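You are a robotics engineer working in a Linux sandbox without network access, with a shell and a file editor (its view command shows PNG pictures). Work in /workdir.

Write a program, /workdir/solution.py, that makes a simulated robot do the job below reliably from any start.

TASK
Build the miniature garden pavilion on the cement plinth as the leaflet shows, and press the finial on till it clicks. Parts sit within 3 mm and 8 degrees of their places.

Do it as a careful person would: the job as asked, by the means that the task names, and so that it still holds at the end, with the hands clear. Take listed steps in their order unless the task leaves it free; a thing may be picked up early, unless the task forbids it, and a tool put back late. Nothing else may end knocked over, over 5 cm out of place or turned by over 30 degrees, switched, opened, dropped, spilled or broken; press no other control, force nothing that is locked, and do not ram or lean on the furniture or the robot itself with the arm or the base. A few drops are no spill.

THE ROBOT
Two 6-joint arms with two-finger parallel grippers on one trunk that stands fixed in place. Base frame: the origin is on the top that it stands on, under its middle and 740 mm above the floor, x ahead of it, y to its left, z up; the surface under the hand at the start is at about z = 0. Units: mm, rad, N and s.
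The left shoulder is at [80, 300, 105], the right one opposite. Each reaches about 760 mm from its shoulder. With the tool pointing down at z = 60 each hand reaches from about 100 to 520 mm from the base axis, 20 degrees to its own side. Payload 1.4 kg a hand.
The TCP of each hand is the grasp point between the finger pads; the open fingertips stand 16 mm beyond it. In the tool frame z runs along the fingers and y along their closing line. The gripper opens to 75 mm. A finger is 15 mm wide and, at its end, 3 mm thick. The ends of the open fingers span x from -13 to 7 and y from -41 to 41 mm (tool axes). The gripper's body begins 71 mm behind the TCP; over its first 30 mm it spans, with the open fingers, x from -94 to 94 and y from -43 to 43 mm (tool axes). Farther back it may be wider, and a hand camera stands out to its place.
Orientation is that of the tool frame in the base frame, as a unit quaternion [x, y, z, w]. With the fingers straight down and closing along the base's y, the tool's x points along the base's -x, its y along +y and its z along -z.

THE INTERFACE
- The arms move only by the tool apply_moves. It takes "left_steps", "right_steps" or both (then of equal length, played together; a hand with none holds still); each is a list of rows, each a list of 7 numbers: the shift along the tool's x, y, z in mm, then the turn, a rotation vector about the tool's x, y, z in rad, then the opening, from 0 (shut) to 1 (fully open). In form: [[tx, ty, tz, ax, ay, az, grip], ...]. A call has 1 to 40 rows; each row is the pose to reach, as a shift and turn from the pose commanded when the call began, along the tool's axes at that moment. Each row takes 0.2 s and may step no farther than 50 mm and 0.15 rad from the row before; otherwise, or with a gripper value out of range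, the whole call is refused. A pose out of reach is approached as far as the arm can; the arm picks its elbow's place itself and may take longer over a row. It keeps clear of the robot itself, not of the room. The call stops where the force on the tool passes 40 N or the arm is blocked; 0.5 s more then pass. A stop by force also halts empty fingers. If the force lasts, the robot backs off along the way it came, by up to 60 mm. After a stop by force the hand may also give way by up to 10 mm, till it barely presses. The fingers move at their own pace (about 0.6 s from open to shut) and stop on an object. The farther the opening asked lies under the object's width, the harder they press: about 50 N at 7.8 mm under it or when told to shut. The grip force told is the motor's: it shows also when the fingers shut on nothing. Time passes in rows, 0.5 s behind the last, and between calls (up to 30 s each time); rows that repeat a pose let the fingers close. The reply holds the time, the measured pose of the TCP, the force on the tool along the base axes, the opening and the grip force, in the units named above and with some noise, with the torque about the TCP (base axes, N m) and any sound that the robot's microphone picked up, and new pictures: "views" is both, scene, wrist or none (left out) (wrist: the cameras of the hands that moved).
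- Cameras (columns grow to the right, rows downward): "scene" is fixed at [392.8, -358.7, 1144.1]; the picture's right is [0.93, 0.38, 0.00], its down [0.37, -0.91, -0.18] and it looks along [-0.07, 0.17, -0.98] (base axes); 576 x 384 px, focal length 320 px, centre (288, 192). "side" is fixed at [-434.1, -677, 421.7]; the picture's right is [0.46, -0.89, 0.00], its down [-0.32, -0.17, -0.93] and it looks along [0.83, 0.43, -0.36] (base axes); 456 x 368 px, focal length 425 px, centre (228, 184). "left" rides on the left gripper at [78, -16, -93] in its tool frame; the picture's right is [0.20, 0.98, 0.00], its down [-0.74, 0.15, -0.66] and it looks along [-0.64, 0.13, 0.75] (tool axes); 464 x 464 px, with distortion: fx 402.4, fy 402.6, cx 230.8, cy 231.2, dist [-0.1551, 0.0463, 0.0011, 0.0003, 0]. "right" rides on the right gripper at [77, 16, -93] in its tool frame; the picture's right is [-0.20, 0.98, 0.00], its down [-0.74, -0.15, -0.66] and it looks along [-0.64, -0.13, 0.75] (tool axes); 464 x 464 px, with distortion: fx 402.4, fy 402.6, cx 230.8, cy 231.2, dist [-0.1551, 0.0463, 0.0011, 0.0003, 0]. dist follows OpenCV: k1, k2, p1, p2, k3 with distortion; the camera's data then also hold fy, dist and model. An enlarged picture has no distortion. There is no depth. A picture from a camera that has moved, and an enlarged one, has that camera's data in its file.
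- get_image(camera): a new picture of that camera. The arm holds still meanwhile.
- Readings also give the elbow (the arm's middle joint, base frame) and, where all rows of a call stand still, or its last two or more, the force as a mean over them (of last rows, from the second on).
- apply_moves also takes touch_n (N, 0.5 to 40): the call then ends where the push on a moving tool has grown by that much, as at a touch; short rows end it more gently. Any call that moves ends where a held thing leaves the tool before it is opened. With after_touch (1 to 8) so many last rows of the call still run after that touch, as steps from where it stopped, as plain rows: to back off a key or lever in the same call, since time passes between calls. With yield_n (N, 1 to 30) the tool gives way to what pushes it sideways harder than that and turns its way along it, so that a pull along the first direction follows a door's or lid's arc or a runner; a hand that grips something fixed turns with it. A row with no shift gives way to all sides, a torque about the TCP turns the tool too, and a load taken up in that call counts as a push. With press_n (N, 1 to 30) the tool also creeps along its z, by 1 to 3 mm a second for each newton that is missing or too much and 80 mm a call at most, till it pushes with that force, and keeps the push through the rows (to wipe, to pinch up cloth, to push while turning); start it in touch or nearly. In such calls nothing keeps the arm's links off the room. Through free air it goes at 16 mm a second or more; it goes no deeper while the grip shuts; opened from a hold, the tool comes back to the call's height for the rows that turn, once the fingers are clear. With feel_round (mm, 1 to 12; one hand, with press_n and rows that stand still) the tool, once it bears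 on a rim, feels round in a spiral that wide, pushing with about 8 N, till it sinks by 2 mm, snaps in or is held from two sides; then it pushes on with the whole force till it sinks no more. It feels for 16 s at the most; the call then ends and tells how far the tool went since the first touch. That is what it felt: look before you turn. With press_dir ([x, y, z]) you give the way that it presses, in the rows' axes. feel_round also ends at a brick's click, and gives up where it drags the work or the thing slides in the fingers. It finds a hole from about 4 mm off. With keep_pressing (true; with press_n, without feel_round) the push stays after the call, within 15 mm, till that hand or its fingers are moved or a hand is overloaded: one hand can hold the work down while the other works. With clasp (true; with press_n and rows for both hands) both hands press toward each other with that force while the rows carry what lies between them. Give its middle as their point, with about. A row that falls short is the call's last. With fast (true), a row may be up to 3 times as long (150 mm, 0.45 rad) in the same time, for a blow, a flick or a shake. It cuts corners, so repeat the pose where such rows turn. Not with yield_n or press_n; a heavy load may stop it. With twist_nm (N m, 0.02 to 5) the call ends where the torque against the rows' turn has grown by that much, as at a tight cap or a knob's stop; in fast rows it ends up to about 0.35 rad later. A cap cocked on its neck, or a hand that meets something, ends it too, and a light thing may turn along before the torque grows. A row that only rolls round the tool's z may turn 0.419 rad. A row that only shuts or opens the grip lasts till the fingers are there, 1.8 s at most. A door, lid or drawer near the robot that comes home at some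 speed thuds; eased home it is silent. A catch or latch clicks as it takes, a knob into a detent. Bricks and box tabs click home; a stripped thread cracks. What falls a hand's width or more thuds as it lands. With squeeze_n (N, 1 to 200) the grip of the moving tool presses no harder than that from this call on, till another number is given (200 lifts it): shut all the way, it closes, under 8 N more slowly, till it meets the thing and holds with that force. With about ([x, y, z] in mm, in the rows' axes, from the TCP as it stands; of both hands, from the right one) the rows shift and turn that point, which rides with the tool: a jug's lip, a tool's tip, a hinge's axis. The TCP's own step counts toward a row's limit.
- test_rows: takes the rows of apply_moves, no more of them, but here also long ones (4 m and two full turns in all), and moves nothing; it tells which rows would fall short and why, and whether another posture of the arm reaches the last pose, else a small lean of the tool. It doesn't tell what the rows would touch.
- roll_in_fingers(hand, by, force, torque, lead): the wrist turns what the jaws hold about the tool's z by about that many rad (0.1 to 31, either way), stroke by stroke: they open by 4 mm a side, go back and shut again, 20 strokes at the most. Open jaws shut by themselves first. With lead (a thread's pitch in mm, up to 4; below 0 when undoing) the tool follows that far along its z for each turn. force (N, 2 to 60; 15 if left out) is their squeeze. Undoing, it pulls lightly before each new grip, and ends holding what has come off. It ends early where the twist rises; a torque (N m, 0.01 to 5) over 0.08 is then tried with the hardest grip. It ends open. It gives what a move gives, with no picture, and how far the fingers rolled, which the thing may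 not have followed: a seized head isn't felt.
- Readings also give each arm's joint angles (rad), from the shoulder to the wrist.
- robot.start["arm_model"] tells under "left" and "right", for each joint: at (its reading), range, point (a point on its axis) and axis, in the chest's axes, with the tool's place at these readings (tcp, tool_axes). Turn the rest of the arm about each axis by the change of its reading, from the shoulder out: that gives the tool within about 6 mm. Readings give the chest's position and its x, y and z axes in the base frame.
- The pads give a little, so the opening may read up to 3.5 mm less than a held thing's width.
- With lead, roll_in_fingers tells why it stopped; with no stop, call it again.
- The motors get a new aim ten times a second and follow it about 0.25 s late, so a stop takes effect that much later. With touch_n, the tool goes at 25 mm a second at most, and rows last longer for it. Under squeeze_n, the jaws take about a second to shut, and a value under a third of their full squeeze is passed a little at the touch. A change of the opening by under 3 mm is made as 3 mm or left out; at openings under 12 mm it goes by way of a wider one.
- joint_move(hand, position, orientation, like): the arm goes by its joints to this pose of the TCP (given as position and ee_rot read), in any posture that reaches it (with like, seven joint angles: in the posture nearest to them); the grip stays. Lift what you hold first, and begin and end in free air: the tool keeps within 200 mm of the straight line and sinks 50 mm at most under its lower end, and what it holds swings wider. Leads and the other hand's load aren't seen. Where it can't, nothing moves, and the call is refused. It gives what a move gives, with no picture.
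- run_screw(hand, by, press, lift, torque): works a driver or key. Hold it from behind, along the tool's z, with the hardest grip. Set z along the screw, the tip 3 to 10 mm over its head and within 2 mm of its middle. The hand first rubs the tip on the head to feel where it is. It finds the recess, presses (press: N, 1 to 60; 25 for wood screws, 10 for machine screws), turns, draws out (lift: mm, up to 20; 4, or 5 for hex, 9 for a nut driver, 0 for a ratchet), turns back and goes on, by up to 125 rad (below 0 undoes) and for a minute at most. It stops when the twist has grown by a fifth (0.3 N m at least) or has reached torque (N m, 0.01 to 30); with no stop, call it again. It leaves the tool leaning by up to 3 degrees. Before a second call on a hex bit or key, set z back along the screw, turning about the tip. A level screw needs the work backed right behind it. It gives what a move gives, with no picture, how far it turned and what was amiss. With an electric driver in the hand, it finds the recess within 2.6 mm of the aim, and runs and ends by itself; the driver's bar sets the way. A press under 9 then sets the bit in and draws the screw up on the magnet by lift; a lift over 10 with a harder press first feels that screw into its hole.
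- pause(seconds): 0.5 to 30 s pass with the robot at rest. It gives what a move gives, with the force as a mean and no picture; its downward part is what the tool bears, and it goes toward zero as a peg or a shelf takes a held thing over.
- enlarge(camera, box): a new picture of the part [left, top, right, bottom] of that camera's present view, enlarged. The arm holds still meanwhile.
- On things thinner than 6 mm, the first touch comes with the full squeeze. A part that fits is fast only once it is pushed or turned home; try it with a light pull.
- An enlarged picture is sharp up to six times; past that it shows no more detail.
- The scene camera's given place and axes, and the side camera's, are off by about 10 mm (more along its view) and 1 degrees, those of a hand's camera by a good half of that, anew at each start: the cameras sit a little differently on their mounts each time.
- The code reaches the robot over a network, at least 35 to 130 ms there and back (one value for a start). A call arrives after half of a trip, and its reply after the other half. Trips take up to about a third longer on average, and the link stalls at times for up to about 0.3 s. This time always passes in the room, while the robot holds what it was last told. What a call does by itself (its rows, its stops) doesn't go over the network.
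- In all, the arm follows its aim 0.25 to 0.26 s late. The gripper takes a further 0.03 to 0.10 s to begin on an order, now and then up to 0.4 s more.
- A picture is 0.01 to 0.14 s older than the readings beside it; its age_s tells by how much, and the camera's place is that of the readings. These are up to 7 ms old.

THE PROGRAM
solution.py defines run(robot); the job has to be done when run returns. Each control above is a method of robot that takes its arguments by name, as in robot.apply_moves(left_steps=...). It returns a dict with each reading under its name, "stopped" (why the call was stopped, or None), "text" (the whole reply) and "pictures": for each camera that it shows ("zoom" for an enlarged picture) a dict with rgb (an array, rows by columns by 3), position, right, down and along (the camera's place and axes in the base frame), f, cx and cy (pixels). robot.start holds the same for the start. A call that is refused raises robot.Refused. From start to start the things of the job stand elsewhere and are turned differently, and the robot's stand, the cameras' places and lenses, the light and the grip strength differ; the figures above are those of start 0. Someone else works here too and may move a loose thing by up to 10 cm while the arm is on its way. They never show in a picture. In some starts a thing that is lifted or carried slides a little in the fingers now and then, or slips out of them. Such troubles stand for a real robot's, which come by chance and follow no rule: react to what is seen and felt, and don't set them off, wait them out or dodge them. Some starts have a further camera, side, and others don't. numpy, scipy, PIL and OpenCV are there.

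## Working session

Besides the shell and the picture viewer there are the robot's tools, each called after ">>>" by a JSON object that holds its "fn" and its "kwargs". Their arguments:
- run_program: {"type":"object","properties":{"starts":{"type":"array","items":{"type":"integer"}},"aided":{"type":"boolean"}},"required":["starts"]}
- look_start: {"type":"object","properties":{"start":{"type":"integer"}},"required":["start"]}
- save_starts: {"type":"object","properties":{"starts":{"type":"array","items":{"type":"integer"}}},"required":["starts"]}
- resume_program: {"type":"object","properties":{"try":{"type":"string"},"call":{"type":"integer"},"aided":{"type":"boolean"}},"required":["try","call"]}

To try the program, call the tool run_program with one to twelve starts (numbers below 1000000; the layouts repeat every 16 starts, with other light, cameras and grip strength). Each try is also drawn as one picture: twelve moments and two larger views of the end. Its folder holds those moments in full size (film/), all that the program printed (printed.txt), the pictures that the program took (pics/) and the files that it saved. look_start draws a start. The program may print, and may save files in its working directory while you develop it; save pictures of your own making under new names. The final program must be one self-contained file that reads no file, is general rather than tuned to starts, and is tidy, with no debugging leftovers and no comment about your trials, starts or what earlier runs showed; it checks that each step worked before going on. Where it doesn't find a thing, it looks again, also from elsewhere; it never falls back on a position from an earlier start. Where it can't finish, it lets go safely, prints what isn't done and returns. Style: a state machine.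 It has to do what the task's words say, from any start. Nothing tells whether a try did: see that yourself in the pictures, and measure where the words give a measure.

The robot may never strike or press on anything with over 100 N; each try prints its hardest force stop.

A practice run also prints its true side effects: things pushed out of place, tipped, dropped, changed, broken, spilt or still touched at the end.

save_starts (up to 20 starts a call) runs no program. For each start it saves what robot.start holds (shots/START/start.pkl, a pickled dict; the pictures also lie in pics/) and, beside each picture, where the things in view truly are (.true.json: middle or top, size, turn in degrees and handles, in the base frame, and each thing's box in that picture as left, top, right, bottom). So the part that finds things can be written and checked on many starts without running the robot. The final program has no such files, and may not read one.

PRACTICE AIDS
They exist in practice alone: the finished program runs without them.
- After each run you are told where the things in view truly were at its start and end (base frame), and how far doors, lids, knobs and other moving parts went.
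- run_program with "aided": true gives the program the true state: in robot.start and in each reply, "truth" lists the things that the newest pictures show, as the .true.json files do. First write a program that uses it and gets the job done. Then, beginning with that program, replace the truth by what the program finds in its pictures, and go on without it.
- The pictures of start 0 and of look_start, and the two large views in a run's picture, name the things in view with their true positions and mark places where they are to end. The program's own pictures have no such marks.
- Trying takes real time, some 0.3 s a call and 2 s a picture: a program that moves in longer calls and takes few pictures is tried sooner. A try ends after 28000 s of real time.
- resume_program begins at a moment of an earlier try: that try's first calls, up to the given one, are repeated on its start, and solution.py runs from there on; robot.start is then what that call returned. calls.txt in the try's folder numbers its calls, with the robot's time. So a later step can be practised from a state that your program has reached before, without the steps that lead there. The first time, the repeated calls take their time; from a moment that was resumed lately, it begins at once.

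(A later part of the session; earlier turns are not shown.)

```bash
cd /workdir && sed -n 251,500p src/80_job.py; cat dev/spy.py
```

```text
        arm, part, pick = self.errand.arm, self.errand.part, self.errand.pick
        arm.move(rising(arm, part.T @ pick, part.sunk + 4)[:-4:-1], 10)
        if self.look(arm, part) is False:
            raise Lost(f"the {part.kind.name} is not under the fingers")
        arm.move(rising(arm, shifted(part.T @ pick, Z), part.sunk + 4)[-4::-1], 7, 4)
        self.line_up()
        return self.grasp

    def grasp(self):
        """Shuts the fingers, and lifts the part if they have met it."""
        arm, part, grasp = self.errand.arm, self.errand.part, self.errand.grasp
        arm.relax()
        arm.grip(0)
        if not grasp.width - 3.5 < arm.gap < grasp.width + 2:
            raise Trouble(f"the fingers shut to {arm.gap:.1f} mm on the {part.kind.name}")
        if part.parent is not None:
            part.parent.loosen(on_top(part.parent.T, 1.5, 1, 0.01))
        local = inverse(nudge(grasp.T @ pose(p=PAD), self.pad_offset() * [1, 0, 1, 0, 1, 0]) @ pose(p=-PAD))
        part.reset(arm.tool, local, about_pads(local, spread((1.0, 0.25, 0.8), (0.5, 0.8, 0.5))))
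        arm.held, part.place = part, None
        self.rise(arm, part.sunk + 4)
        self.check_hold()
        return self.bring if self.errand.place else self.set_down

    def check_hold(self, *others):
        """Makes sure that the hand still holds its part, and sees how it sits in the fingers and against the others."""
        arm, part = self.errand.arm, self.errand.part
        if arm.gap < self.errand.grasp.width / 2:
            raise Lost(f"the {part.kind.name} is no longer in the fingers")
        self.look(arm, *others, part)

    def let_go(self, straight):
        arm = self.errand.arm
        arm.relax()
        arm.held.hang_on(None)
        arm.held = None
        arm.grip(min(self.errand.grasp.width + PUT_PLAY, FULL_GAP))
        self.rise(arm, straight)

    def set_down(self):
        """Sets the part on the table top, to be taken anew."""
        arm, part, target = self.errand.arm, self.errand.part, self.errand.put
        self.go(arm, rising(arm, target @ inverse(part.local), 4)[-1])
        self.check_hold()
        path = rising(arm, target @ inverse(part.local), 4)
        arm.move(np.vstack([path[::-1], arm.solve(shifted(target, -2.5 * Z) @ inverse(part.local))]), 6, 4)
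        self.let_go(4)
        self.world.lay(part, part.T, 3, 6)
        self.look(arm, part)
        return self.choose

    # -- putting a part in ----------------------------------------------------------

    def over_rim(self, height):
        """The part's pose at this height over where it first meets its seat."""
        errand = self.errand
        seat = nearest_equal(errand.part.kind, self.world.seat(errand.place), errand.put)
        return shifted(seat, Z * (errand.place.depth + height))

    def height(self):
        return self.errand.part.T[2, 3] - self.over_rim(0)[2, 3]

    def lever(self):
        """How far the part sinks for each radian of the shoulder."""
        return length((self.errand.part.T[:3, 3] - self.errand.arm.chain.base)[:2]) - 20

    def seat_things(self):
        """The plinth, the parts that make the errand's seat, and its part."""
        world, errand = self.world, self.errand
        return [world.plinth, *(part for part in world.parts if part.place and part.kind is errand.place.on), errand.part]

    def watch(self):
        """Looks at the part and its seat with the other hand's camera; returns what it says of the part."""
        place = self.errand.place
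        rim = carry(self.world.seat(place), Z * place.depth / 2)
        return self.watcher and self.look(self.watcher, *self.seat_things(), point=rim, radius=place.kind.shape.radius + 55)

    def look_at_seat(self):
        self.watch()
        self.check_hold(*self.seat_things()[:-1])

    def bring(self):
        """Carries the part to just over its seat."""
        arm, part = self.errand.arm, self.errand.part
        self.make_way_for(arm)
        self.go(arm, rising(arm, self.over_rim(5) @ inverse(part.local), 5)[-1])
        self.look_at_seat()
        if self.seen[self.world.plinth] is False and not any(self.seen[thing] for thing in self.seen if thing is not part):
            raise Lost("the plinth is not where it was")
        arm.move(rising(arm, self.over_rim(5) @ inverse(part.local), 5)[:-4:-1], 10)
        self.look_at_seat()
        return self.post_watcher

    def post_watcher(self):
        """Brings the other hand's camera to where it sees the part and its seat from the side."""
        world, arm = self.world, self.errand.arm
        idle, posture = world.other(arm), world.side_view(arm, self.seat_things())
        if posture is not None and route(idle, world.room(idle, now=True), posture) is not None:
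            self.go(idle, posture)
            if self.look(idle, world.plinth, point=world.plinth.middle, radius=210):
                self.watcher = idle
                self.look_at_seat()
        return self.hover

    def hover(self):
        """Lines the part up so that a dip of the shoulder alone lands it in its seat."""
        arm, part = self.errand.arm, self.errand.part
        foot = part.shape.corners[part.shape.corners[:, 2] < 3]
        for attempt in range(10):
            arm.run_up(arm.solve(self.over_rim(0) @ inverse(part.local)) - self.DIP * self.HOVER / self.lever())
            self.look_at_seat()
            landing = arm.tool_at(arm.q + self.DIP * self.height() / self.lever()) @ part.local
            self.miss = np.linalg.norm((carry(landing, foot) - carry(self.over_rim(0), foot))[:, :2], axis=1).max()
            if self.miss < 0.7 + 0.12 * attempt:
                break
        return self.dip

    def dip(self):
        """Lowers the part by the shoulder, and leans on it lightly if it stays on the rim."""
        arm, part, world = self.errand.arm, self.errand.part, self.world
        arm.play(np.linspace(arm.aim, arm.aim + self.DIP * (self.height() + self.PLUNGE) / self.lever(), 7)[1:])
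        for _ in range(3):
            if self.height() > -3.5:
                arm.play([arm.aim + arm.lean(part.middle, -2.5 * Z)] * 3)
        self.look_at_seat()
        return self.sink if self.height() < -2.5 else self.withdraw

    def withdraw(self):
        """Lifts the part off its seat for another attempt."""
        errand = self.errand
        errand.arm.relax()
        column = shifted(errand.part.T, Z * np.linspace(0, 9 - self.height(), 8)[1:, None])
        errand.arm.move(errand.arm.solve(column @ inverse(errand.part.local)), 4)
        errand.arm.anchor()
        errand.attempts += 1
        if errand.attempts > 5:
            raise Trouble(f"the {errand.part.kind.name} does not go into its place")
        self.look_at_seat()
        return self.hover

    def sink(self):
        """Lowers the part, which its seat now guides."""
        arm, part = self.errand.arm, self.errand.part
        depth = self.errand.place.depth - self.errand.drop
        for beyond in 2, 6:
            heights = np.linspace(self.height(), -depth - beyond, int(abs(self.height() + depth) / 8) + 3)[1:]
            arm.move(arm.solve(np.array([self.over_rim(height) for height in heights]) @ inverse(part.local)), 3, 3)
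            self.look_at_seat()
            if self.height() < 2 - depth:
                break
        if self.height() > -0.6 * depth:
            return self.withdraw
        return self.press if part.kind is FINIAL else self.release

    def press(self):
        """Presses the finial down ever harder, without letting it stray, till it clicks."""
        arm, point = self.errand.arm, self.errand.part.middle
        arm.relax()
        start, aim, arm.heard = arm.q, arm.aim, ""
        J = arm.chain.jacobian(start + arm.joints.offsets, point)
        for force in range(3, 50, 3):
            stopped = arm.play([aim + arm.lean(point, -force * Z)] * 3)
            if stopped or arm.heard or length(arm.reply[arm.side + "_contact_force"]) > 34:
                break
            aim = aim - 0.7 * np.linalg.solve(J, J @ (arm.q - start) * [1, 1, 0, 1, 1, 1])
        return self.release

    def release(self):
        world, part, place = self.world, self.errand.part, self.errand.place
        seat = self.over_rim(-place.depth)
        self.let_go(place.depth + 5 - self.errand.drop)
        part.reset(world.plinth, inverse(world.plinth.T) @ seat, spread((0.7, 0.7, 1), 1.2))
        part.sunk = place.depth
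        world.plinth.loosen(on_top(world.plinth.T, 0.7, 0.4, 0.01))
        return self.check

    def check(self):
        """Sees whether the part that was just let go sits in its place."""
        world, arm, part, place = self.world, self.errand.arm, self.errand.part, self.errand.place
        seen, postures = bool(self.watch()), viewpoints(arm, world.room(arm, now=True), part.middle, 220, 320, 3)
        while True:
            seen |= bool(self.look(arm, *self.seat_things()))
            off = gap(nearest_equal(part.kind, place.T, part.local), part.local)
            sits = length(off[:3]) < 2.8 and length(off[3:5]) < 4 * DEG
            if seen and sits or not postures:
                break
            self.go(arm, postures.pop())
        if not seen:
            world.lose(part)
            raise Lost(f"the {part.kind.name} is not to be seen in its place")
        if not sits:
            raise Trouble(f"the {part.kind.name} sits {length(off[:3]):.1f} mm off its place")
        if part.kind is FINIAL and arm.heard.rfind("snap") <= arm.heard.rfind("pop"):
            raise Trouble("the finial has not clicked on")
        part.reset(world.plinth, nearest_equal(part.kind, part.local, place.T), part.covariance(world.plinth))
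        part.place, self.tries = place, 0
        print(f"The {part.kind.name} is in its place.")
        return self.choose

    # -- when things go wrong, and the end -------------------------------------------

    def recover(self):
        """Lifts the hand clear, with its part if it still holds it, so that the work can be planned anew."""
        world, errand, self.errand = self.world, self.errand, None
        if errand:
            arm, part = errand.arm, errand.part
            arm.relax()
            if arm.held:
                arm.grip(0)
                if arm.gap < errand.grasp.width / 2:
                    part.hang_on(None)
                    world.lose(part)
                    arm.held = None
            elif errand.grasp and arm.gap < errand.grasp.width + PUT_PLAY:
                arm.grip(min(errand.grasp.width + PUT_PLAY, FULL_GAP))
            column = arm.solve(shifted(arm.tool.T, Z * np.arange(0, 130, 5)[:, None]))
            column = column[np.isfinite(column).all(1)]
            self.rise(arm, 5 * np.isinf(world.room(arm).cost(arm, column, arm.opening, self.load(arm))).sum() + 1)
            arm.anchor()
            self.shunned += [(arm, errand.grasp)] * bool(errand.grasp)
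        return self.survey if self.tries < self.MOST_TRIES else self.put_away

    def put_away(self):
        """Sets down what a hand still holds, and folds the arms away."""
        world = self.world
        for arm in world.arms:
            if arm.held:
                options = stopovers(world, arm.held, {each: pick_costs(world, each, arm.held) for each in world.arms}, {})
                self.errand = min(options, key=lambda errand: errand.cost, default=None)
                if self.errand:
                    return self.set_down
        self.fold_away()
        return self.report

    def report(self):
        filled = [part.place for part in self.world.parts]
        missing = [place.kind.name for step in LEAFLET_STEPS for place in step if place not in filled]
        print("Not put in place: " + ", ".join(missing) if missing else "The pavilion is built, and the finial has clicked on.")


def run(robot):
    Job(robot).run()


# ---- development only: logs, overlays, checkpoints ----
import re,pickle,time,traceback,os,glob
_LOG=open('dev.txt','w');_N=[0];_T0=time.time();_SEEN=[];_U=[0];_C=[0];_LAST=[None];_SIGHTS=[]
def _say(*a): __import__("builtins").print(f'{time.time()-_T0:4.0f}',*a,file=_LOG,flush=True)
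def _r(v,n=1): return ' '.join(f'{x:.{n}f}' for x in np.ravel(v)).join('()')
def _g(d): return _r(np.r_[d[:3],d[3:]/DEG])
def _wrap(cls,name,after=None,before=None):
    if not hasattr(cls,name): return
    f=getattr(cls,name)
    def g(s,*a,**k):
        c=before(s,*a,**k) if before else None
        r=f(s,*a,**k)
        if after: after(s,r,c,*a,**k)
        return r
    g.__name__=name;setattr(cls,name,g)
def _flush():
    if not _SEEN: return
    v=_SEEN[0][0].view;k=1.5 if v.size[0]<500 else 1;im=cv2.resize(v.rgb[:,:,::-1].copy(),None,fx=k,fy=k,interpolation=cv2.INTER_CUBIC)
    for s,col in _SEEN:
        s=Sight(s.view,s.shape,s.T,s.covariance,s.beside,s.before)
        if s.sample(3/k):
            p=np.clip(np.round((s.pixels()+.5)*k-.5),0,np.array(im.shape[1::-1])-1).astype(int);im[p[:,1],p[:,0]]=col
    cv2.imwrite(f'v{v.n:03d}.jpg',im,[1,88]);_SEEN.clear()
def _mark(s,col):
    if _SEEN and _SEEN[0][0].view is not s.view: _flush()
    _SEEN.append((s,col))
def _vinit(s,r,c,*a):
    _N[0]+=1;s.n=_N[0]
    if _KEEP and s.size[0]<600: cv2.imwrite(f'r{s.n:03d}.jpg',s.rgb[:,:,::-1],[1,97,cv2.IMWRITE_JPEG_SAMPLING_FACTOR,cv2.IMWRITE_JPEG_SAMPLING_FACTOR_444])
_KEEP=True
_wrap(View,'__init__',_vinit)
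def _pic(a,v,c,*x,**k):
    d=gap(a.chain.forward(c),a.chain.forward(a.q))
    if length(d[:3])>.8: _say('     picture moved',_g(d))
    v.arm=dict(side=a.side,q=a.q,aim=a.aim,held=a.held and a.held.kind.name,mount=a.told_mount,F=a.reply[a.side+'_contact_force'],gap=a.gap)
_wrap(Arm,'picture',_pic,lambda a,*x,**k:a.q)
def _srch(s,r,c,*a): _LAST[0]=s
_wrap(Sight,'search',_srch)
def _note(name,s,ok): _SIGHTS.append(dict(name=name,ok=ok,n=s.view.n,f=s.view.f,centre=s.view.centre,T=s.T,expected=s.expected,cov=s.covariance,beside=list(s.beside),before=list(s.before),merit=s.merit,camera=s.view.camera.T,info=s.information,pull=s.pull,arm=getattr(s.view,'arm',None)))
def _took(w,r,c,f,s):
    name=getattr(getattr(f,'kind',0),'name','fingers');_note(name,s,True)
    _mark(s,(0,255,0));_say(f'    v{s.view.n}',name,f'm{s.merit:.2f} n{len(s.points)} s{s.strain:.0f}',_g(gap(s.expected,s.T)))
_wrap(World,'take_in',_took)
def _obs(w,r,c,t,v,*a):
    if r is not True and _LAST[0] is not c: s=_LAST[0];_note(t.kind.name,s,False);_mark(s,(255,0,255));_say(f'    v{v.n}',t.kind.name,r,f'm{s.merit:.2f} n{len(s.points)}',_r(s.shares(t.kind.colour),2))
_wrap(World,'observe',_obs,lambda w,t,v,*a:_LAST[0])
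_wrap(World,'find',lambda w,r,c,t,v,*a:_say('   find',t.kind.name,r,_r(t.middle) if r else '',f'yaw {yaw_of(t.T)/DEG:.0f} lean {lean_of(t.T)/DEG:.0f}' if r else ''))
def _registry():
    R={}
    for n,k in globals().items():
        if isinstance(k,Kind):
            R[n]=k;R[n+'.shape']=k.shape
            for i,g in enumerate(grasps_of(k)): R[f'{n}.g{i}']=g
        elif isinstance(k,Colour): R[n]=k
    for i,p in enumerate(p for s in LEAFLET_STEPS for p in s): R[f'place{i}']=p
    return R
_REG=_registry();_IDS={id(v):k for k,v in _REG.items()}
class _P(pickle.Pickler):
    def persistent_id(s,o):
        if isinstance(o,_Robot): return 'robot'
        if isinstance(o,View): return 'none'
        if isinstance(o,type) and o.__module__==Job.__module__: return 'class:'+o.__name__
        return _IDS.get(id(o))
    def reducer_override(s,o):
        if not isinstance(o,type) and type(o).__module__==Job.__module__ and hasattr(o,'__dict__') and not callable(o):
            import copyreg
            return copyreg._reconstructor,(type(o),object,None),{k:({a:b for a,b in v.items() if a!='pictures'} if k=='reply' else v) for k,v in o.__dict__.items()}
        return NotImplemented
class _Un(pickle.Unpickler):
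    def persistent_load(s,p): return s.robot if p=='robot' else None if p=='none' else globals()[p[6:]] if p.startswith('class:') else _REG.get(p)
def _state(n):
    def f(s,*a):
        _say(f'[{n}] t={max(x.reply["t"] for x in s.world.arms):.0f} call={_C[0]}')
        if n in _STATES:
            with open(f'ck{_C[0]:04d}_{n}.pkl','wb') as o: _P(o).dump((s,_N[0],s.robot.first,s.world.top()))
    return f
_STATES='fold_arms survey sweep calibrate choose pick bring set_down check press recover put_away report hook pull judge_plinth'.split()
for _n in _STATES: _wrap(Job,_n,None,_state(_n))
def _chosen(s,r,c):
    e=s.errand
    if e and r.__name__ in('pick','bring','set_down'): _say('  errand',e.part.kind.name,e.arm.side,'tilt',e.grasp.tilt,'hold',_r(carry(e.grasp.T,PAD)),'cost',round(e.cost,1),'drop',e.drop,'place',_r(e.place.T[:3,3]) if e.place else None)
_wrap(Job,'choose',_chosen)
def _jp(s,r,c):
    e=s.errand
    if s.origin is not None: _say('  plinth',_g(gap(s.origin,s.world.plinth.T@PLINTH_MIDDLE)),'goal',s.stand is not None and _g(gap(s.origin,s.stand)),e and (e.arm.side,_r(e.socket),_r(e.way@s.origin[:3,:3]),round(lean_of(e.pick)/DEG)))
_wrap(Job,'judge_plinth',_jp)
_wrap(Job,'post_watcher',lambda s,r,c:_say('  watcher',s.watcher and _r(s.watcher.camera.T[:3,3]-s.errand.part.middle,0),'own',_r(s.errand.arm.camera.T[:3,3]-s.errand.part.middle,0)))
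_wrap(Arm,'lean',lambda a,r,c,p,f:_say('     lean',_r(f),'lag',_r((a.aim-a.q)/DEG),'tool',_r(a.tool.T[:3,3]),_F(a)))
_wrap(Arm,'strive',lambda a,r,c,g:_say('     strive',_r(a.tool_at(g)[:3,3]-a.tool.T[:3,3]),_F(a)))
_print=print
def print(*a,**k):
    _print(*a,**k)
    if not k: _say('>>',*a)
_wrap(Job,'calibrate',lambda s,r,c:_say('  offsets',_r(s.errand.arm.joints.terms/DEG,2),'stand',_g(gap(np.eye(4),s.errand.arm.stand.local)),'hand',_g(gap(np.eye(4),s.errand.arm.hand.local)),'mount',_g(gap(s.errand.arm.told_mount,s.errand.arm.camera.local))))
def _F(arm): return 'F'+_r(arm.reply[arm.side+'_contact_force'])
def _where(n): return lambda s,r,c:_say(f'  {n} ->{r.__name__} call={_C[0]}',_g(gap(s.over_rim(0),s.errand.part.T)),_F(s.errand.arm),f'runups {_U[0]-c} miss {s.miss:.1f}' if n=='hover' else '')
for _n in 'hover dip seek sink'.split(): _wrap(Job,_n,_where(_n),lambda s:_U[0])
def _ru(a,r,c,goal,*x): _U[0]+=1;_say('     runup',_r((a.q-goal)/DEG,2),_r(a.tool.T[:3,3]-a.tool_at(goal)[:3,3]))
_wrap(Arm,'run_up',_ru)
_wrap(Job,'reach',lambda s,r,c:_say('  around',_g(s.pad_offset()),'runups',_U[0]-c),lambda s:_U[0])
_wrap(Job,'check',lambda s,r,c:_say('  checked',_g(gap(s.errand.place.T,s.errand.part.local)),'at',_r(s.errand.part.middle)))
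_wrap(Arm,'grip',lambda a,r,c,o,*x:_say('  grip',o,a.gap))
class _Robot:
    def __init__(s,r): s.r=r;s.start=r.start;s.first=r.start;s.Refused=r.Refused
    def __getattr__(s,n):
        f=getattr(s.r,n)
        def g(**k):
            r=f(**k);_C[0]+=1
            extra={a:b for a,b in r.items() if a not in s.start and a not in('truth','taken','stopped','stops so far') and not a.endswith(('mean force',)) and not any(w in a for w in('joints allow','of its own','stopped in'))}
            if re.search('sound|click|thud|hear',r.get('text','')): _say('  SOUND',[l for l in r['text'].split('\n') if re.search('sound|click|thud|hear',l)])
            if r.get('stopped') or extra: _say('  !!',n,r.get('stopped'),extra)
            return r
        return g
def _dump():
    for s in _SIGHTS:
        for k in 'beside','before': s[k]=[(_IDS.get(id(a)) or (a.solids if isinstance(a,Shape) else (a.centres,a.radius)),T,h) for a,T,h in s[k]]
    pickle.dump(_SIGHTS,open('sights.pkl','wb'))
def _resumed(robot):
    """The job of the checkpoint named in /workdir/resume.txt, and the state to go on with."""
    name=open('/workdir/resume.txt').read().strip();u=_Un(open(name,'rb'));u.robot=robot
    job,_N[0],robot.first,top=u.load();robot.start=robot.first;_C[0]=int(name.split('ck')[-1][:4]);state=name.split('ck')[-1][5:-4]
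    job.world.top=lambda:top;_IDS[id(job.world.top)]='none'
    new=Job(robot)
    for a,b in [(job,new),(job.world,new.world),*zip(job.world.arms,new.world.arms)]:
        for k,v in b.__dict__.items(): a.__dict__.setdefault(k,v)
    return job,state
def run(robot):
    spy=_Robot(robot)
    if robot.start['t']>0:
        job,state=_resumed(spy)
        job.fold_arms=(lambda:_probe(job)) if '_probe' in globals() else getattr(job,state);_IDS[id(job.fold_arms)]='none'
    else: job=Job(spy);pickle.dump({k:v for k,v in robot.start.items() if k!='pictures'},open('start.pkl','wb'))
    try: job.run()
    except Exception: _say(traceback.format_exc());raise
    finally: _flush();_dump();_say('END',_C[0],'calls',job.tries,'tries')
```

```bash
cd /workdir && cat tools/log.sh; ls runs | tail -8; ls runs/026*/ | head; for d in runs/026*; do echo $d; cat $d/printed.txt | head -40; done
```

```text
#!/bin/bash
# brief log of a run: tools/log.sh RUN [from-pattern]
f=$(ls -d /workdir/runs/$1* | tail -1); grep -vE "^ *[0-9]+     v[0-9]+ .* m[0-9.]+ n[0-9]+ s|runup \(|picture moved|None \{.stops so far.: [0-9]+\}|\[(bring|pick|check|choose)\]|  grip [1-9]" $f/dev.txt | sed -n "/${2:-offsets}/,\$p" | sed "s|  *| |g" | cut -c1-${3:-170}
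023_start19
024_start19
025_start32
025_start34
025_start41
025_start42
026_start34
026_start42
runs/026_start34/:
calls.txt
ck0000_fold_arms.pkl
ck0005_survey.pkl
ck0034_calibrate.pkl
ck0034_choose.pkl
ck0051_calibrate.pkl
ck0051_choose.pkl
ck0068_choose.pkl
ck0068_pick.pkl
runs/026_start34
pick: the step block is not where it was
The step block is in its place.
The drum stool is in its place.
The drum stool is in its place.
The miniature table is in its place.
The grooved post is in its place.
The grooved post is in its place.
The grooved post is in its place.
The grooved post is in its place.
The lattice screen is in its place.
The low railing is in its place.
The low railing is in its place.
The beam frame is in its place.
The large roof is in its place.
The small roof is in its place.
check: the finial has not clicked on
withdraw: the finial does not go into its place
withdraw: the finial does not go into its place
check: the finial sits 3.7 mm off its place
reach: the fingers do not come to the finial
withdraw: the finial does not go into its place
withdraw: the finial does not go into its place
Not put in place: finial
runs/026_start42
hover: the left arm was stopped: stopped in row 7 (left hand): the held thing left the tool; the commanded pose is now the measured one
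survey: there is no free way for the right arm
survey: there is no free way for the right arm
survey: there is no free way for the right arm
survey: there is no free way for the right arm
survey: there is no free way for the right arm
survey: there is no free way for the right arm
survey: there is no free way for the right arm
survey: there is no free way for the right arm
survey: there is no free way for the right arm
survey: there is no free way for the right arm
survey: there is no free way for the right arm
put_away: there is no free way for the right arm
put_away: there is no free way for the right arm
put_away: there is no free way for the right arm
put_away: there is no free way for the right arm
put_away: there is no free way for the right arm
put_away: there is no free way for the right arm
Not put in place: step block, drum stool, drum stool, miniature table, grooved post, grooved post, grooved post, grooved post, lattice screen, low railing, low railing, beam frame, large roof, small roof, finial
```

```bash
cd /workdir && tools/log.sh 026_start34 "small roof is in" 190 | head -150
```

```text
 878 >> The small roof is in its place.
 878 checked (0.2 0.1 0.5 -0.0 -0.3 -0.2) at (379.7 -193.9 196.1)
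 882 errand finial right tilt -60 hold (0.0 0.0 10.0) cost 15.2 drop 0 place (0.0 0.0 211.5)
 887 find finial True (79.0 -559.2 6.8) yaw 117 lean 97
 898 around (-1.3 -0.8 -1.1 0.2 -0.3 0.3) runups 4
 899 grip 0 13.6
 916 watcher (-107 392 67) own (-49 4 112)
 926 hover ->dip call=927 (-0.0 0.5 2.1 -0.3 -0.4 0.2) F(0.2 -0.2 0.9) runups 3 miss 0.3
 927 lean (-0.0 -0.0 -2.5) lag (0.3 0.5 0.6 0.4 0.4 -0.1) tool (371.8 -187.1 232.1) F(-0.1 -1.6 -0.1)
 930 dip ->sink call=931 (0.0 0.4 -6.5 2.2 0.3 0.2) F(-0.9 -0.4 0.8) 
 938 sink ->press call=937 (-0.4 0.2 -7.0 -0.8 1.1 -0.2) F(-1.2 -0.4 3.4) 
 938 [press] t=1372 call=937
 939 lean (-0.0 -0.0 -3.0) lag (-0.0 -0.2 0.1 -0.4 -0.0 -0.1) tool (373.1 -185.8 227.6) F(-0.5 -1.1 0.2)
 941 lean (-0.0 -0.0 -6.0) lag (-0.0 0.4 0.6 -0.1 -1.9 -0.0) tool (373.2 -185.8 228.1) F(0.6 0.4 1.9)
 943 lean (-0.0 -0.0 -9.0) lag (-0.1 0.9 1.1 0.3 -3.6 0.1) tool (373.2 -185.1 227.8) F(-0.3 -0.9 3.7)
 944 lean (-0.0 -0.0 -12.0) lag (-0.1 1.5 1.6 0.6 -5.1 0.4) tool (373.5 -185.5 227.3) F(-2.2 -1.1 5.6)
 946 lean (-0.0 -0.0 -15.0) lag (-0.1 1.9 2.2 0.8 -6.9 0.6) tool (373.9 -185.9 227.5) F(-1.3 0.5 8.9)
 947 lean (-0.0 -0.0 -18.0) lag (-0.1 2.4 2.9 0.9 -8.7 0.5) tool (373.7 -186.0 227.5) F(-0.8 -0.2 10.6)
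 948 lean (-0.0 -0.0 -21.0) lag (-0.1 2.7 3.2 1.4 -11.2 0.4) tool (374.5 -186.5 228.1) F(-1.1 0.7 14.3)
 949 lean (-0.0 -0.0 -24.0) lag (-0.1 3.1 3.6 1.8 -13.3 0.4) tool (374.7 -186.9 228.3) F(-2.2 1.2 15.1)
 951 lean (-0.0 -0.0 -27.0) lag (-0.2 3.4 4.1 2.1 -15.4 0.4) tool (374.7 -186.1 228.5) F(-2.5 0.4 17.9)
 952 lean (-0.0 -0.0 -30.0) lag (-0.2 3.9 4.4 2.4 -17.5 0.5) tool (374.4 -187.0 228.2) F(-1.6 0.2 21.0)
 953 lean (-0.0 -0.0 -33.0) lag (-0.3 4.1 4.8 2.5 -19.4 0.4) tool (374.3 -186.7 226.5) F(-1.1 0.8 21.5)
 955 lean (-0.0 -0.0 -36.0) lag (-0.3 4.2 5.2 2.5 -21.4 0.5) tool (374.9 -186.4 225.0) F(-1.6 0.7 23.3)
 956 lean (-0.0 -0.0 -39.0) lag (-0.4 4.5 6.0 2.3 -23.2 0.5) tool (374.7 -186.5 225.2) F(-2.8 2.0 25.7)
 957 lean (-0.0 -0.0 -42.0) lag (-0.5 5.0 6.6 2.5 -25.0 0.5) tool (374.7 -186.7 225.6) F(-2.2 1.5 29.2)
 958 lean (-0.0 -0.0 -45.0) lag (-0.5 5.6 7.1 2.9 -26.8 0.7) tool (374.6 -187.0 225.7) F(-2.9 1.5 31.7)
 959 lean (-0.0 -0.0 -48.0) lag (-0.6 6.1 7.6 3.4 -28.6 0.8) tool (374.8 -187.2 226.1) F(-2.8 2.5 33.4)
 961 !! apply_moves stopped in row 3 (right hand): the arm was blocked (hand on something outside); the commanded pose is now the measured one {}
 968 >> check: the finial has not clicked on
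 968 [recover] t=1403 call=961
 970 [survey] t=1408 call=964
 981 errand finial right tilt 40 hold (0.0 0.0 10.0) cost 7.1 drop 0 place (0.0 0.0 211.5)
 991 around (0.6 -0.4 0.3 0.3 -0.1 -0.1) runups 2
 992 grip 0 13.6
1003 v430 finial False m0.43 n29 (0.30 0.06)
1004 watcher (-211 300 93) own (-112 -63 21)
1007 v432 finial False m0.42 n27 (0.29 0.05)
1010 v434 finial False m0.38 n27 (0.30 0.04)
1014 v436 finial False m0.36 n27 (0.29 0.04)
1015 hover ->dip call=1021 (-1.5 0.7 2.3 -0.2 -0.2 0.1) F(0.2 0.7 1.8) runups 3 miss 0.8
1016 lean (-0.0 -0.0 -2.5) lag (0.3 1.5 0.5 0.9 0.3 -0.4) tool (371.2 -200.1 237.7) F(-2.1 -1.1 2.2)
1018 lean (-0.0 -0.0 -2.5) lag (0.3 2.0 1.1 2.0 0.5 -0.4) tool (371.4 -199.9 237.6) F(-2.5 -0.9 5.2)
1019 lean (-0.0 -0.0 -2.5) lag (0.2 2.5 1.6 3.0 0.8 -0.4) tool (371.7 -199.5 237.3) F(-1.7 -1.4 6.5)
1021 v438 finial False m0.31 n27 (0.29 0.03)
1022 dip ->withdraw call=1027 (-1.6 0.8 -1.0 -0.2 0.0 0.2) F(-2.5 -1.6 9.2) 
1027 v440 finial False m0.34 n28 (0.31 0.03)
1030 v442 finial False m0.35 n27 (0.28 0.07)
1034 v444 finial False m0.32 n27 (0.28 0.05)
1038 v446 finial False m0.40 n25 (0.25 0.09)
1038 hover ->dip call=1044 (-1.0 0.3 2.8 -0.2 -0.3 0.1) F(-1.0 -0.9 1.2) runups 3 miss 0.2
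1040 lean (-0.0 -0.0 -2.5) lag (0.4 1.5 0.5 0.8 0.5 -0.2) tool (371.8 -199.9 237.6) F(-1.3 -0.8 2.4)
1041 lean (-0.0 -0.0 -2.5) lag (0.3 2.0 1.0 2.0 0.7 -0.2) tool (372.3 -199.6 237.5) F(-1.3 -1.2 5.0)
1042 lean (-0.0 -0.0 -2.5) lag (0.4 2.5 1.5 3.1 0.9 -0.3) tool (372.5 -199.6 237.3) F(-1.8 -1.5 7.3)
1044 v448 finial False m0.33 n27 (0.29 0.03)
1045 dip ->withdraw call=1050 (-0.9 0.1 -0.9 -0.2 0.1 0.2) F(-1.7 -1.4 9.3) 
1049 v450 finial False m0.38 n25 (0.26 0.06)
1053 v452 finial False m0.28 n27 (0.30 0.03)
1057 v454 finial False m0.32 n28 (0.31 0.03)
1058 hover ->dip call=1063 (-0.9 0.4 3.3 -0.1 -0.5 0.0) F(-0.9 -0.3 1.3) runups 2 miss 0.3
1059 lean (-0.0 -0.0 -2.5) lag (0.4 1.4 0.6 0.8 0.5 -0.3) tool (372.6 -199.7 237.5) F(-1.3 -1.8 3.3)
1060 lean (-0.0 -0.0 -2.5) lag (0.4 2.0 1.0 2.1 0.6 -0.3) tool (373.0 -199.7 237.4) F(-1.3 -1.2 6.5)
1061 lean (-0.0 -0.0 -2.5) lag (0.4 2.4 1.7 3.0 0.9 -0.3) tool (373.2 -199.5 237.2) F(-1.6 -0.7 8.8)
1063 v456 finial False m0.32 n27 (0.29 0.04)
1064 dip ->withdraw call=1069 (-0.4 -0.2 -0.9 -0.1 0.0 0.0) F(-2.2 -1.5 9.3) 
1069 v458 finial False m0.34 n27 (0.29 0.03)
1072 v460 finial False m0.33 n26 (0.28 0.06)
1073 hover ->dip call=1078 (-1.5 0.4 2.9 0.1 -0.5 -0.2) F(0.0 -1.5 1.0) runups 1 miss 0.5
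1075 lean (-0.0 -0.0 -2.5) lag (0.3 1.5 0.6 0.9 0.4 -0.4) tool (372.4 -198.9 237.7) F(-1.2 -1.2 3.3)
1077 lean (-0.0 -0.0 -2.5) lag (0.3 2.0 1.1 2.0 0.5 -0.5) tool (372.7 -198.9 237.6) F(-2.7 -1.4 5.2)
1078 lean (-0.0 -0.0 -2.5) lag (0.3 2.4 1.7 3.0 0.9 -0.4) tool (373.2 -199.0 237.3) F(-1.8 -0.9 6.3)
1081 v462 finial False m0.34 n20 (0.26 0.11)
1082 dip ->withdraw call=1084 (-0.6 0.3 -0.8 -0.0 -0.1 -0.0) F(-2.5 -1.7 9.3) 
1088 v464 finial False m0.29 n28 (0.30 0.03)
1091 v466 finial False m0.37 n27 (0.28 0.05)
1095 v468 finial False m0.36 n27 (0.30 0.04)
1096 hover ->dip call=1097 (-1.5 0.7 2.7 -0.1 -0.5 0.0) F(-0.1 -0.5 0.3) runups 2 miss 0.6
1098 lean (-0.0 -0.0 -2.5) lag (0.4 1.5 0.5 0.9 0.5 -0.4) tool (372.3 -199.6 237.6) F(-2.8 -0.2 2.5)
1099 lean (-0.0 -0.0 -2.5) lag (0.3 1.9 1.1 1.9 0.5 -0.5) tool (372.6 -199.3 237.5) F(-0.9 -1.8 5.1)
1100 lean (-0.0 -0.0 -2.5) lag (0.5 2.3 1.7 3.0 1.0 -0.3) tool (373.4 -199.9 237.3) F(-3.5 -2.0 7.0)
1102 v470 finial False m0.28 n27 (0.30 0.04)
1103 dip ->withdraw call=1103 (-0.9 0.2 -0.9 -0.1 -0.0 0.1) F(-2.4 -2.2 9.3) 
1108 v472 finial False m0.37 n26 (0.30 0.06)
1111 v474 finial False m0.27 n27 (0.30 0.04)
1112 hover ->dip call=1112 (-1.4 -0.0 2.8 -0.1 -0.4 -0.2) F(0.2 -1.6 0.9) runups 1 miss 0.7
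1113 lean (-0.0 -0.0 -2.5) lag (0.3 1.5 0.5 0.9 0.3 -0.4) tool (372.6 -199.8 237.6) F(-1.4 -1.6 2.5)
1114 lean (-0.0 -0.0 -2.5) lag (0.4 2.1 1.0 2.0 0.7 -0.3) tool (373.0 -200.0 237.6) F(-0.4 -0.3 6.1)
1116 lean (-0.0 -0.0 -2.5) lag (0.3 2.5 1.5 3.0 0.8 -0.4) tool (373.3 -199.9 237.4) F(-2.7 -1.8 6.9)
1118 v476 finial False m0.31 n27 (0.28 0.03)
1119 dip ->withdraw call=1118 (-0.8 -0.6 -0.8 -0.1 0.0 -0.0) F(-3.0 -0.6 10.2) 
1123 >> withdraw: the finial does not go into its place
1123 [recover] t=1595 call=1121
1124 grip 0 13.6
1125 [survey] t=1600 call=1124
1141 errand finial right tilt 40 hold (0.0 0.0 10.0) cost 14.9 drop 0 place (0.0 0.0 211.5)
1153 v483 finial False m0.45 n29 (0.33 0.07)
1154 watcher (-127 305 73) own (-124 -35 20)
1157 v485 finial False m0.31 n27 (0.27 0.05)
1161 v487 finial False m0.32 n25 (0.28 0.03)
1164 v489 finial False m0.32 n25 (0.28 0.02)
1168 v491 finial False m0.25 n27 (0.27 0.03)
1172 v493 finial False m0.27 n25 (0.25 0.00)
1173 hover ->dip call=1169 (-1.3 0.7 1.0 -0.0 0.0 0.1) F(0.7 -1.0 2.5) runups 5 miss 1.1
1174 lean (-0.0 -0.0 -2.5) lag (0.3 1.4 0.3 0.8 0.5 -0.3) tool (370.6 -196.9 237.5) F(-1.6 -0.8 1.3)
1175 lean (-0.0 -0.0 -2.5) lag (0.3 1.9 0.8 2.0 0.4 -0.3) tool (370.9 -196.7 237.3) F(-1.8 -0.9 3.7)
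1177 lean (-0.0 -0.0 -2.5) lag (0.3 2.4 1.4 3.1 0.5 -0.4) tool (370.9 -196.5 237.3) F(-2.5 -0.8 6.8)
1179 v495 finial False m0.23 n26 (0.28 0.00)
1180 dip ->withdraw call=1175 (-1.8 0.7 -0.9 -0.1 0.2 0.3) F(-2.3 -1.8 8.8) 
1185 v497 finial False m0.31 n26 (0.28 0.01)
1189 v499 finial None m0.28 n26 (0.25 0.00)
1189 hover ->dip call=1184 (-1.3 -0.1 3.8 0.1 -0.7 -0.2) F(-0.1 -0.9 0.9) runups 1 miss 0.4
1191 lean (-0.0 -0.0 -2.5) lag (0.5 1.6 0.2 1.3 0.6 -0.3) tool (374.0 -196.5 237.4) F(-2.3 -1.6 2.2)
1192 lean (-0.0 -0.0 -2.5) lag (0.4 2.1 0.9 2.4 0.6 -0.3) tool (374.1 -196.5 237.3) F(-3.5 -0.9 5.4)
1193 lean (-0.0 -0.0 -2.5) lag (0.4 2.5 1.6 3.4 0.5 -0.3) tool (374.4 -196.3 237.2) F(-2.6 -0.1 7.5)
1195 v501 finial None m0.32 n24 (0.25 0.00)
1197 dip ->withdraw call=1190 (0.5 -0.4 -1.0 0.0 -0.2 0.0) F(-2.4 -0.3 8.6) 
1202 v503 finial None m0.28 n25 (0.25 0.00)
1205 v505 finial None m0.30 n25 (0.27 0.00)
1206 hover ->dip call=1199 (-1.2 0.3 3.3 -0.2 -0.5 -0.0) F(0.2 -0.1 0.8) runups 1 miss 0.2
1208 lean (-0.0 -0.0 -2.5) lag (0.3 1.6 0.4 1.0 0.4 -0.3) tool (372.2 -196.6 237.5) F(-0.9 -0.4 2.4)
1209 lean (-0.0 -0.0 -2.5) lag (0.3 2.1 1.0 2.2 0.4 -0.3) tool (372.7 -196.2 237.4) F(-1.9 -1.3 5.5)
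1211 lean (-0.0 -0.0 -2.5) lag (0.3 2.5 1.6 3.4 0.5 -0.2) tool (373.3 -196.0 237.1) F(-1.9 -0.6 6.3)
1213 v507 finial None m0.28 n25 (0.25 0.00)
1214 dip ->withdraw call=1205 (0.2 -0.0 -1.1 -0.1 0.0 0.1) F(-2.0 -1.2 8.9) 
1220 v509 finial None m0.32 n25 (0.25 0.00)
1224 v511 finial None m0.35 n24 (0.25 0.00)
1225 hover ->dip call=1214 (-1.4 -0.3 3.0 0.3 -0.4 -0.1) F(1.2 -0.7 1.7) runups 1 miss 0.5
1227 lean (-0.0 -0.0 -2.5) lag (0.6 1.7 0.3 1.1 0.6 -0.3) tool (372.5 -197.4 237.8) F(-3.0 -0.6 3.4)
1228 lean (-0.0 -0.0 -2.5) lag (0.6 2.2 0.9 2.3 0.7 -0.2) tool (373.1 -197.0 237.6) F(-2.8 -1.5 5.3)
1230 lean (-0.0 -0.0 -2.5) lag (0.5 2.7 1.3 3.6 0.7 -0.2) tool (373.1 -197.0 237.3) F(-2.6 -0.9 6.6)
1232 v513 finial None m0.26 n25 (0.25 0.00)
1234 dip ->withdraw call=1220 (-0.9 -0.5 -1.1 0.1 -0.0 0.1) F(-2.7 -2.4 10.4) 
1240 v515 finial None m0.32 n25 (0.23 0.00)
1244 v517 finial None m0.26 n25 (0.25 0.04)
1248 v519 finial None m0.26 n26 (0.25 0.03)
1252 v521 finial False m0.33 n25 (0.28 0.01)
1253 hover ->dip call=1237 (-1.3 0.5 3.2 0.1 -0.6 0.2) F(-0.7 -0.1 1.5) runups 3 miss 0.4
1254 lean (-0.0 -0.0 -2.5) lag (0.4 1.7 0.2 1.0 0.5 -0.4) tool (371.5 -196.9 237.5) F(-2.0 -0.7 3.1)
1256 lean (-0.0 -0.0 -2.5) lag (0.4 2.1 0.9 2.2 0.6 -0.3) tool (372.3 -196.6 237.4) F(-0.4 -0.8 5.5)
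1258 lean (-0.0 -0.0 -2.5) lag (0.4 2.6 1.3 3.6 0.5 -0.3) tool (372.7 -196.4 237.3) F(-3.5 -0.3 7.3)
1260 v523 finial None m0.27 n25 (0.23 0.01)
1262 dip ->withdraw call=1243 (-0.2 -0.3 -1.2 -0.1 -0.0 0.1) F(-2.7 -1.6 8.7) 
1267 v525 finial None m0.30 n25 (0.25 0.00)
1271 v527 finial None m0.36 n24 (0.23 0.00)
1275 v529 finial None m0.31 n24 (0.25 0.00)
1278 v531 finial None m0.37 n25 (0.22 0.03)
1279 hover ->dip call=1260 (-1.4 0.0 2.8 0.2 -0.4 0.1) F(-0.5 -0.5 1.2) runups 3 miss 0.4
1280 lean (-0.0 -0.0 -2.5) lag (0.4 1.6 0.3 0.8 0.6 -0.3) tool (371.5 -197.3 237.5) F(-0.3 -1.0 3.0)
1282 lean (-0.0 -0.0 -2.5) lag (0.4 2.1 0.9 2.1 0.5 -0.2) tool (372.1 -197.2 237.4) F(-1.6 -0.8 4.6)
1283 lean (-0.0 -0.0 -2.5) lag (0.4 2.6 1.4 3.3 0.6 -0.3) tool (372.6 -196.9 237.2) F(-2.7 -2.3 6.6)
```

```bash
cd /workdir && tools/log.sh 026_start42 "errand" 190 | head -60; grep -n "step block" runs/026_start42/dev.txt | sed -n 1,40p | cut -c1-150
```

```text
 43 errand step block left tilt 20 hold (0.0 7.0 15.5) cost 7.5 drop 0 place (0.0 -87.2 7.0)
 45 find step block True (275.6 202.1 10.0) yaw -127 lean 0
 51 around (0.4 0.5 0.9 -0.1 0.1 0.2) runups 2
 52 grip 0 45.2
 62 !! apply_moves None {'right hand out of reach, approached as far as the arm can': 'row 23 (row 23: the arm would meet the other arm; short by 10.0 mm and 0.017 rad)'}
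 64 watcher (-285 -127 117) own (-16 105 79)
 65 !! apply_moves None {'left hand out of reach, approached as far as the arm can': 'row 3 (row 3: the arm would meet the other arm; short by 6.0 mm and 0.017 rad)'}
 70 !! apply_moves stopped in row 7 (left hand): the held thing left the tool; the commanded pose is now the measured one {}
 70 >> hover: the left arm was stopped: stopped in row 7 (left hand): the held thing left the tool; the commanded pose is now the measured one
 70 [recover] t=146 call=74
 70 grip 0 0.0
 71 [survey] t=150 call=77
 72 >> survey: there is no free way for the right arm
 72 [recover] t=150 call=77
 72 [survey] t=150 call=77
 73 >> survey: there is no free way for the right arm
 73 [recover] t=150 call=77
 73 [survey] t=150 call=77
 74 >> survey: there is no free way for the right arm
 74 [recover] t=150 call=77
 74 [survey] t=150 call=77
 75 >> survey: there is no free way for the right arm
 75 [recover] t=150 call=77
 75 [survey] t=150 call=77
 76 >> survey: there is no free way for the right arm
 76 [recover] t=150 call=77
 76 [survey] t=150 call=77
 77 >> survey: there is no free way for the right arm
 77 [recover] t=150 call=77
 77 [survey] t=150 call=77
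 78 >> survey: there is no free way for the right arm
 78 [recover] t=150 call=77
 78 [survey] t=150 call=77
 79 >> survey: there is no free way for the right arm
 79 [recover] t=150 call=77
 79 [survey] t=150 call=77
 80 >> survey: there is no free way for the right arm
 80 [recover] t=150 call=77
 80 [survey] t=150 call=77
 81 >> survey: there is no free way for the right arm
 81 [recover] t=150 call=77
 81 [survey] t=150 call=77
 82 >> survey: there is no free way for the right arm
 82 [recover] t=150 call=77
 82 [put_away] t=150 call=77
 83 >> put_away: there is no free way for the right arm
 83 [recover] t=150 call=77
 83 [put_away] t=150 call=77
 84 >> put_away: there is no free way for the right arm
 84 [recover] t=150 call=77
 84 [put_away] t=150 call=77
 85 >> put_away: there is no free way for the right arm
 85 [recover] t=150 call=77
 85 [put_away] t=150 call=77
 86 >> put_away: there is no free way for the right arm
 86 [recover] t=150 call=77
 86 [put_away] t=150 call=77
 87 >> put_away: there is no free way for the right arm
 87 [recover] t=150 call=77
 87 [put_away] t=150 call=77
16:  14     v4 step block m0.85 n138 s3 (-0.5 0.1 0.3 1.3 0.1 -6.1)
17:  14    find step block True (280.7 206.4 10.0) yaw -126 lean 0
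59:  43   errand step block left tilt 20 hold (0.0 7.0 15.5) cost 7.5 drop 0 place (0.0 -87.2 7.0)
62:  45     v17 step block m0.77 n132 s2 (0.9 -0.6 0.8 0.4 -0.2 -0.3)
63:  45     v17 step block m0.81 n132 s2 (-0.0 -1.0 1.7 -0.1 0.2 -0.1)
64:  45    find step block True (275.6 202.1 10.0) yaw -127 lean 0
65:  47     v18 step block m0.82 n168 s2 (0.3 -0.3 0.9 0.0 0.0 0.2)
66:  48     v19 step block m0.79 n169 s2 (-0.0 -0.1 0.6 -0.1 0.0 0.1)
68:  49     v20 step block m0.82 n169 s2 (-0.2 -0.2 0.5 -0.1 0.0 0.1)
70:  51     v21 step block m0.83 n172 s1 (-0.0 -0.4 0.2 -0.1 0.0 0.1)
73:  54     v22 step block m0.77 n158 s1 (0.0 -0.4 0.5 -0.7 0.0 0.1)
76:  56     v23 step block m0.76 n158 s3 (0.1 -0.8 0.6 -0.2 -0.1 0.1)
78:  58     v24 step block m0.67 n159 s2 (0.1 -0.7 0.5 -0.0 -0.1 0.1)
83:  64     v26 step block m0.72 n73 s0 (-0.1 0.1 -2.0 0.9 0.4 0.2)
86:  64     v27 step block m0.69 n161 s1 (0.1 -1.1 2.8 -1.1 -0.5 -0.2)
91:  67     v28 step block m0.76 n53 s6 (-0.5 2.7 -1.2 0.0 0.3 0.2)
93:  68     v29 step block m0.67 n157 s3 (0.1 -0.6 0.5 0.2 0.0 0.1)
149:  87 >> Not put in place: step block, drum stool, drum stool, miniature table, grooved post, grooved post, grooved post, grooved post, lattice scr
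```

```bash
cd /workdir && for r in 025_start41 025_start32 025_start34 025_start42; do echo "== $r"; tools/log.sh $r "small roof is in" 150 | grep -v "finial \(False\|None\)" | head -42; done
```

```text
== 025_start41
 574 >> The small roof is in its place.
 574 checked (1.6 -0.0 -0.1 0.4 0.0 0.7) at (412.0 -217.6 195.9)
 576 errand finial right tilt 30 hold (-0.4 0.0 13.4) cost 18.4 drop 0.0 place None
 579 find finial True (625.6 -524.8 7.0) yaw -117 lean 97
 585 around (-1.0 1.0 -1.0 -0.2 -0.4 -0.1) runups 2
 586 grip 0 26.4
 587 [set_down] t=895 call=617
 594 errand finial right tilt 90 hold (0.0 0.0 10.0) cost 10.7 drop 0 place (0.0 0.0 211.5)
 597 find finial True (342.9 -441.3 6.9) yaw -79 lean 97
 600 around (0.4 0.2 -0.9 0.1 -0.3 0.0) runups 0
 601 grip 0 13.7
 611 hover ->dip call=642 (-0.3 -0.5 1.3 0.1 -0.4 0.1) F(-0.3 -1.2 1.1) runups 1 miss 0.5
 613 dip ->sink call=644 (1.4 -0.4 -6.5 -0.0 0.6 0.1) F(-0.7 -0.7 1.3) 
 621 sink ->press call=648 (1.8 -0.3 -6.4 0.0 -1.5 -0.2) F(-1.2 -0.6 2.6) 
 621 [press] t=944 call=648
 628 !! apply_moves stopped in row 3 (right hand): the arm was blocked; the commanded pose is now the measured one {'stops so far': 1}
 631 >> check: the finial has not clicked on
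 631 [recover] t=955 call=657
 632 [survey] t=960 call=660
 641 errand finial right tilt 40 hold (0.0 0.0 10.0) cost 7.4 drop 0 place (0.0 0.0 211.5)
 653 around (1.2 -0.7 1.4 0.1 0.1 0.0) runups 3
 654 grip 0 13.7
 675 hover ->dip call=714 (-1.2 0.7 1.9 -0.2 -0.1 -0.2) F(0.2 -0.2 1.2) runups 5 miss 0.7
 679 dip ->sink call=717 (2.4 -1.4 -2.8 -0.0 0.2 0.2) F(-3.0 0.0 -0.1) 
 683 sink ->press call=719 (1.8 -0.3 -8.2 -0.4 -0.2 0.3) F(2.6 0.4 4.6) 
 683 [press] t=1036 call=719
 694 SOUND ['heard: snap']
 694 !! apply_moves None {'heard': 'snap', 'stops so far': 1}
 702 >> The finial is in its place.
 702 checked (0.9 -0.7 -0.2 -0.4 0.2 0.0) at (412.0 -217.9 224.8)
 702 [put_away] t=1054 call=733
 703 [report] t=1059 call=734
 703 >> The pavilion is built, and the finial has clicked on.
 703 END 734 calls 1 tries
== 025_start32
 752 >> The small roof is in its place.
 752 checked (0.3 0.4 0.4 -0.6 0.2 0.2) at (480.3 -206.4 196.3)
 752 errand finial right tilt 60 hold (0.0 0.0 10.0) cost 10.4 drop 0 place (0.0 0.0 211.5)
 755 find finial True (309.8 -379.0 7.0) yaw -143 lean 97
 771 around (1.9 1.7 -0.5 -0.3 0.2 -0.4) runups 5
 772 grip 0 13.7
 797 hover ->dip call=791 (-0.7 -1.0 0.8 -0.0 -0.3 0.0) F(-0.3 -2.0 0.8) runups 4 miss 1.0
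 802 dip ->seek call=794 (0.8 -1.1 0.3 -0.3 -0.6 -0.2) F(-2.9 -1.1 2.5) 
 811 !! apply_moves None {'the right tool went since the first touch': [7.3, -2.1, -0.4]}
 812 v275 small roof False m0.30 n153 (0.93 0.73)
 812 seek ->withdraw call=796 (12.2 0.1 -0.3 1.9 -6.7 -1.5) F(1.5 0.9 8.0) 
 816 v276 small roof False m0.33 n109 (0.88 0.89)
 821 v277 small roof False m0.49 n196 (0.98 0.84)
 824 v278 small roof False m0.45 n195 (0.98 0.75)
 827 v279 small roof False m0.23 n183 (1.00 0.78)
 839 hover ->dip call=820 (-0.4 -0.7 3.8 0.4 -0.7 -0.1) F(0.1 -1.5 1.3) runups 7 miss 0.6
 844 dip ->seek call=823 (-1.2 -0.7 -0.1 -0.5 -1.1 -0.8) F(-1.6 -1.3 2.6) 
 857 !! apply_moves stopped in row 5 (right hand): it sank and bears again, or is held from two sides; the commanded pose is now the measured one {'th
 857 v285 small roof False m0.17 n228 (0.73 0.95)
 857 seek ->sink call=825 (19.5 2.7 -15.0 1.3 -7.2 -3.2) F(1.7 -0.2 0.4) 
 871 v287 small roof False m0.52 n223 (0.78 0.92)
 871 sink ->withdraw call=829 (5.0 3.1 -2.4 1.2 -2.1 0.1) F(2.7 0.2 3.7) 
 875 v288 small roof False m0.26 n122 (0.93 0.61)
 877 v289 small roof False m0.20 n231 (0.82 0.64)
 880 v290 small roof False m0.22 n229 (0.81 0.64)
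 883 v291 small roof False m0.21 n231 (0.81 0.62)
 886 v292 small roof False m0.20 n230 (0.82 0.63)
 886 hover ->dip call=844 (-0.3 -0.5 3.4 0.2 -0.4 0.1) F(-0.8 -0.2 0.9) runups 4 miss 0.5
 888 v293 small roof False m0.19 n222 (0.80 0.67)
 888 dip ->sink call=846 (0.5 0.5 -6.7 -0.6 0.8 0.1) F(-1.6 -0.4 0.3) 
 890 v294 small roof False m0.23 n214 (0.78 0.73)
 890 sink ->press call=848 (1.0 1.2 -16.4 -0.5 0.6 0.1) F(3.4 1.7 1.2) 
 890 [press] t=1339 call=848
 906 !! apply_moves stopped in row 3 (right hand): the arm was blocked (hand on something outside); the commanded pose is now the measured one {'stops
 913 v296 plinth None m0.54 n8 (0.00 0.00)
 916 >> check: the finial is not to be seen in its place
 916 [recover] t=1367 call=869
 917 [survey] t=1372 call=872
 953 [sweep] t=1420 call=922
 984 >> Not found: finial
 984 [survey] t=1509 call=953
1022 [sweep] t=1562 call=1002
== 025_start34
== 025_start42
```

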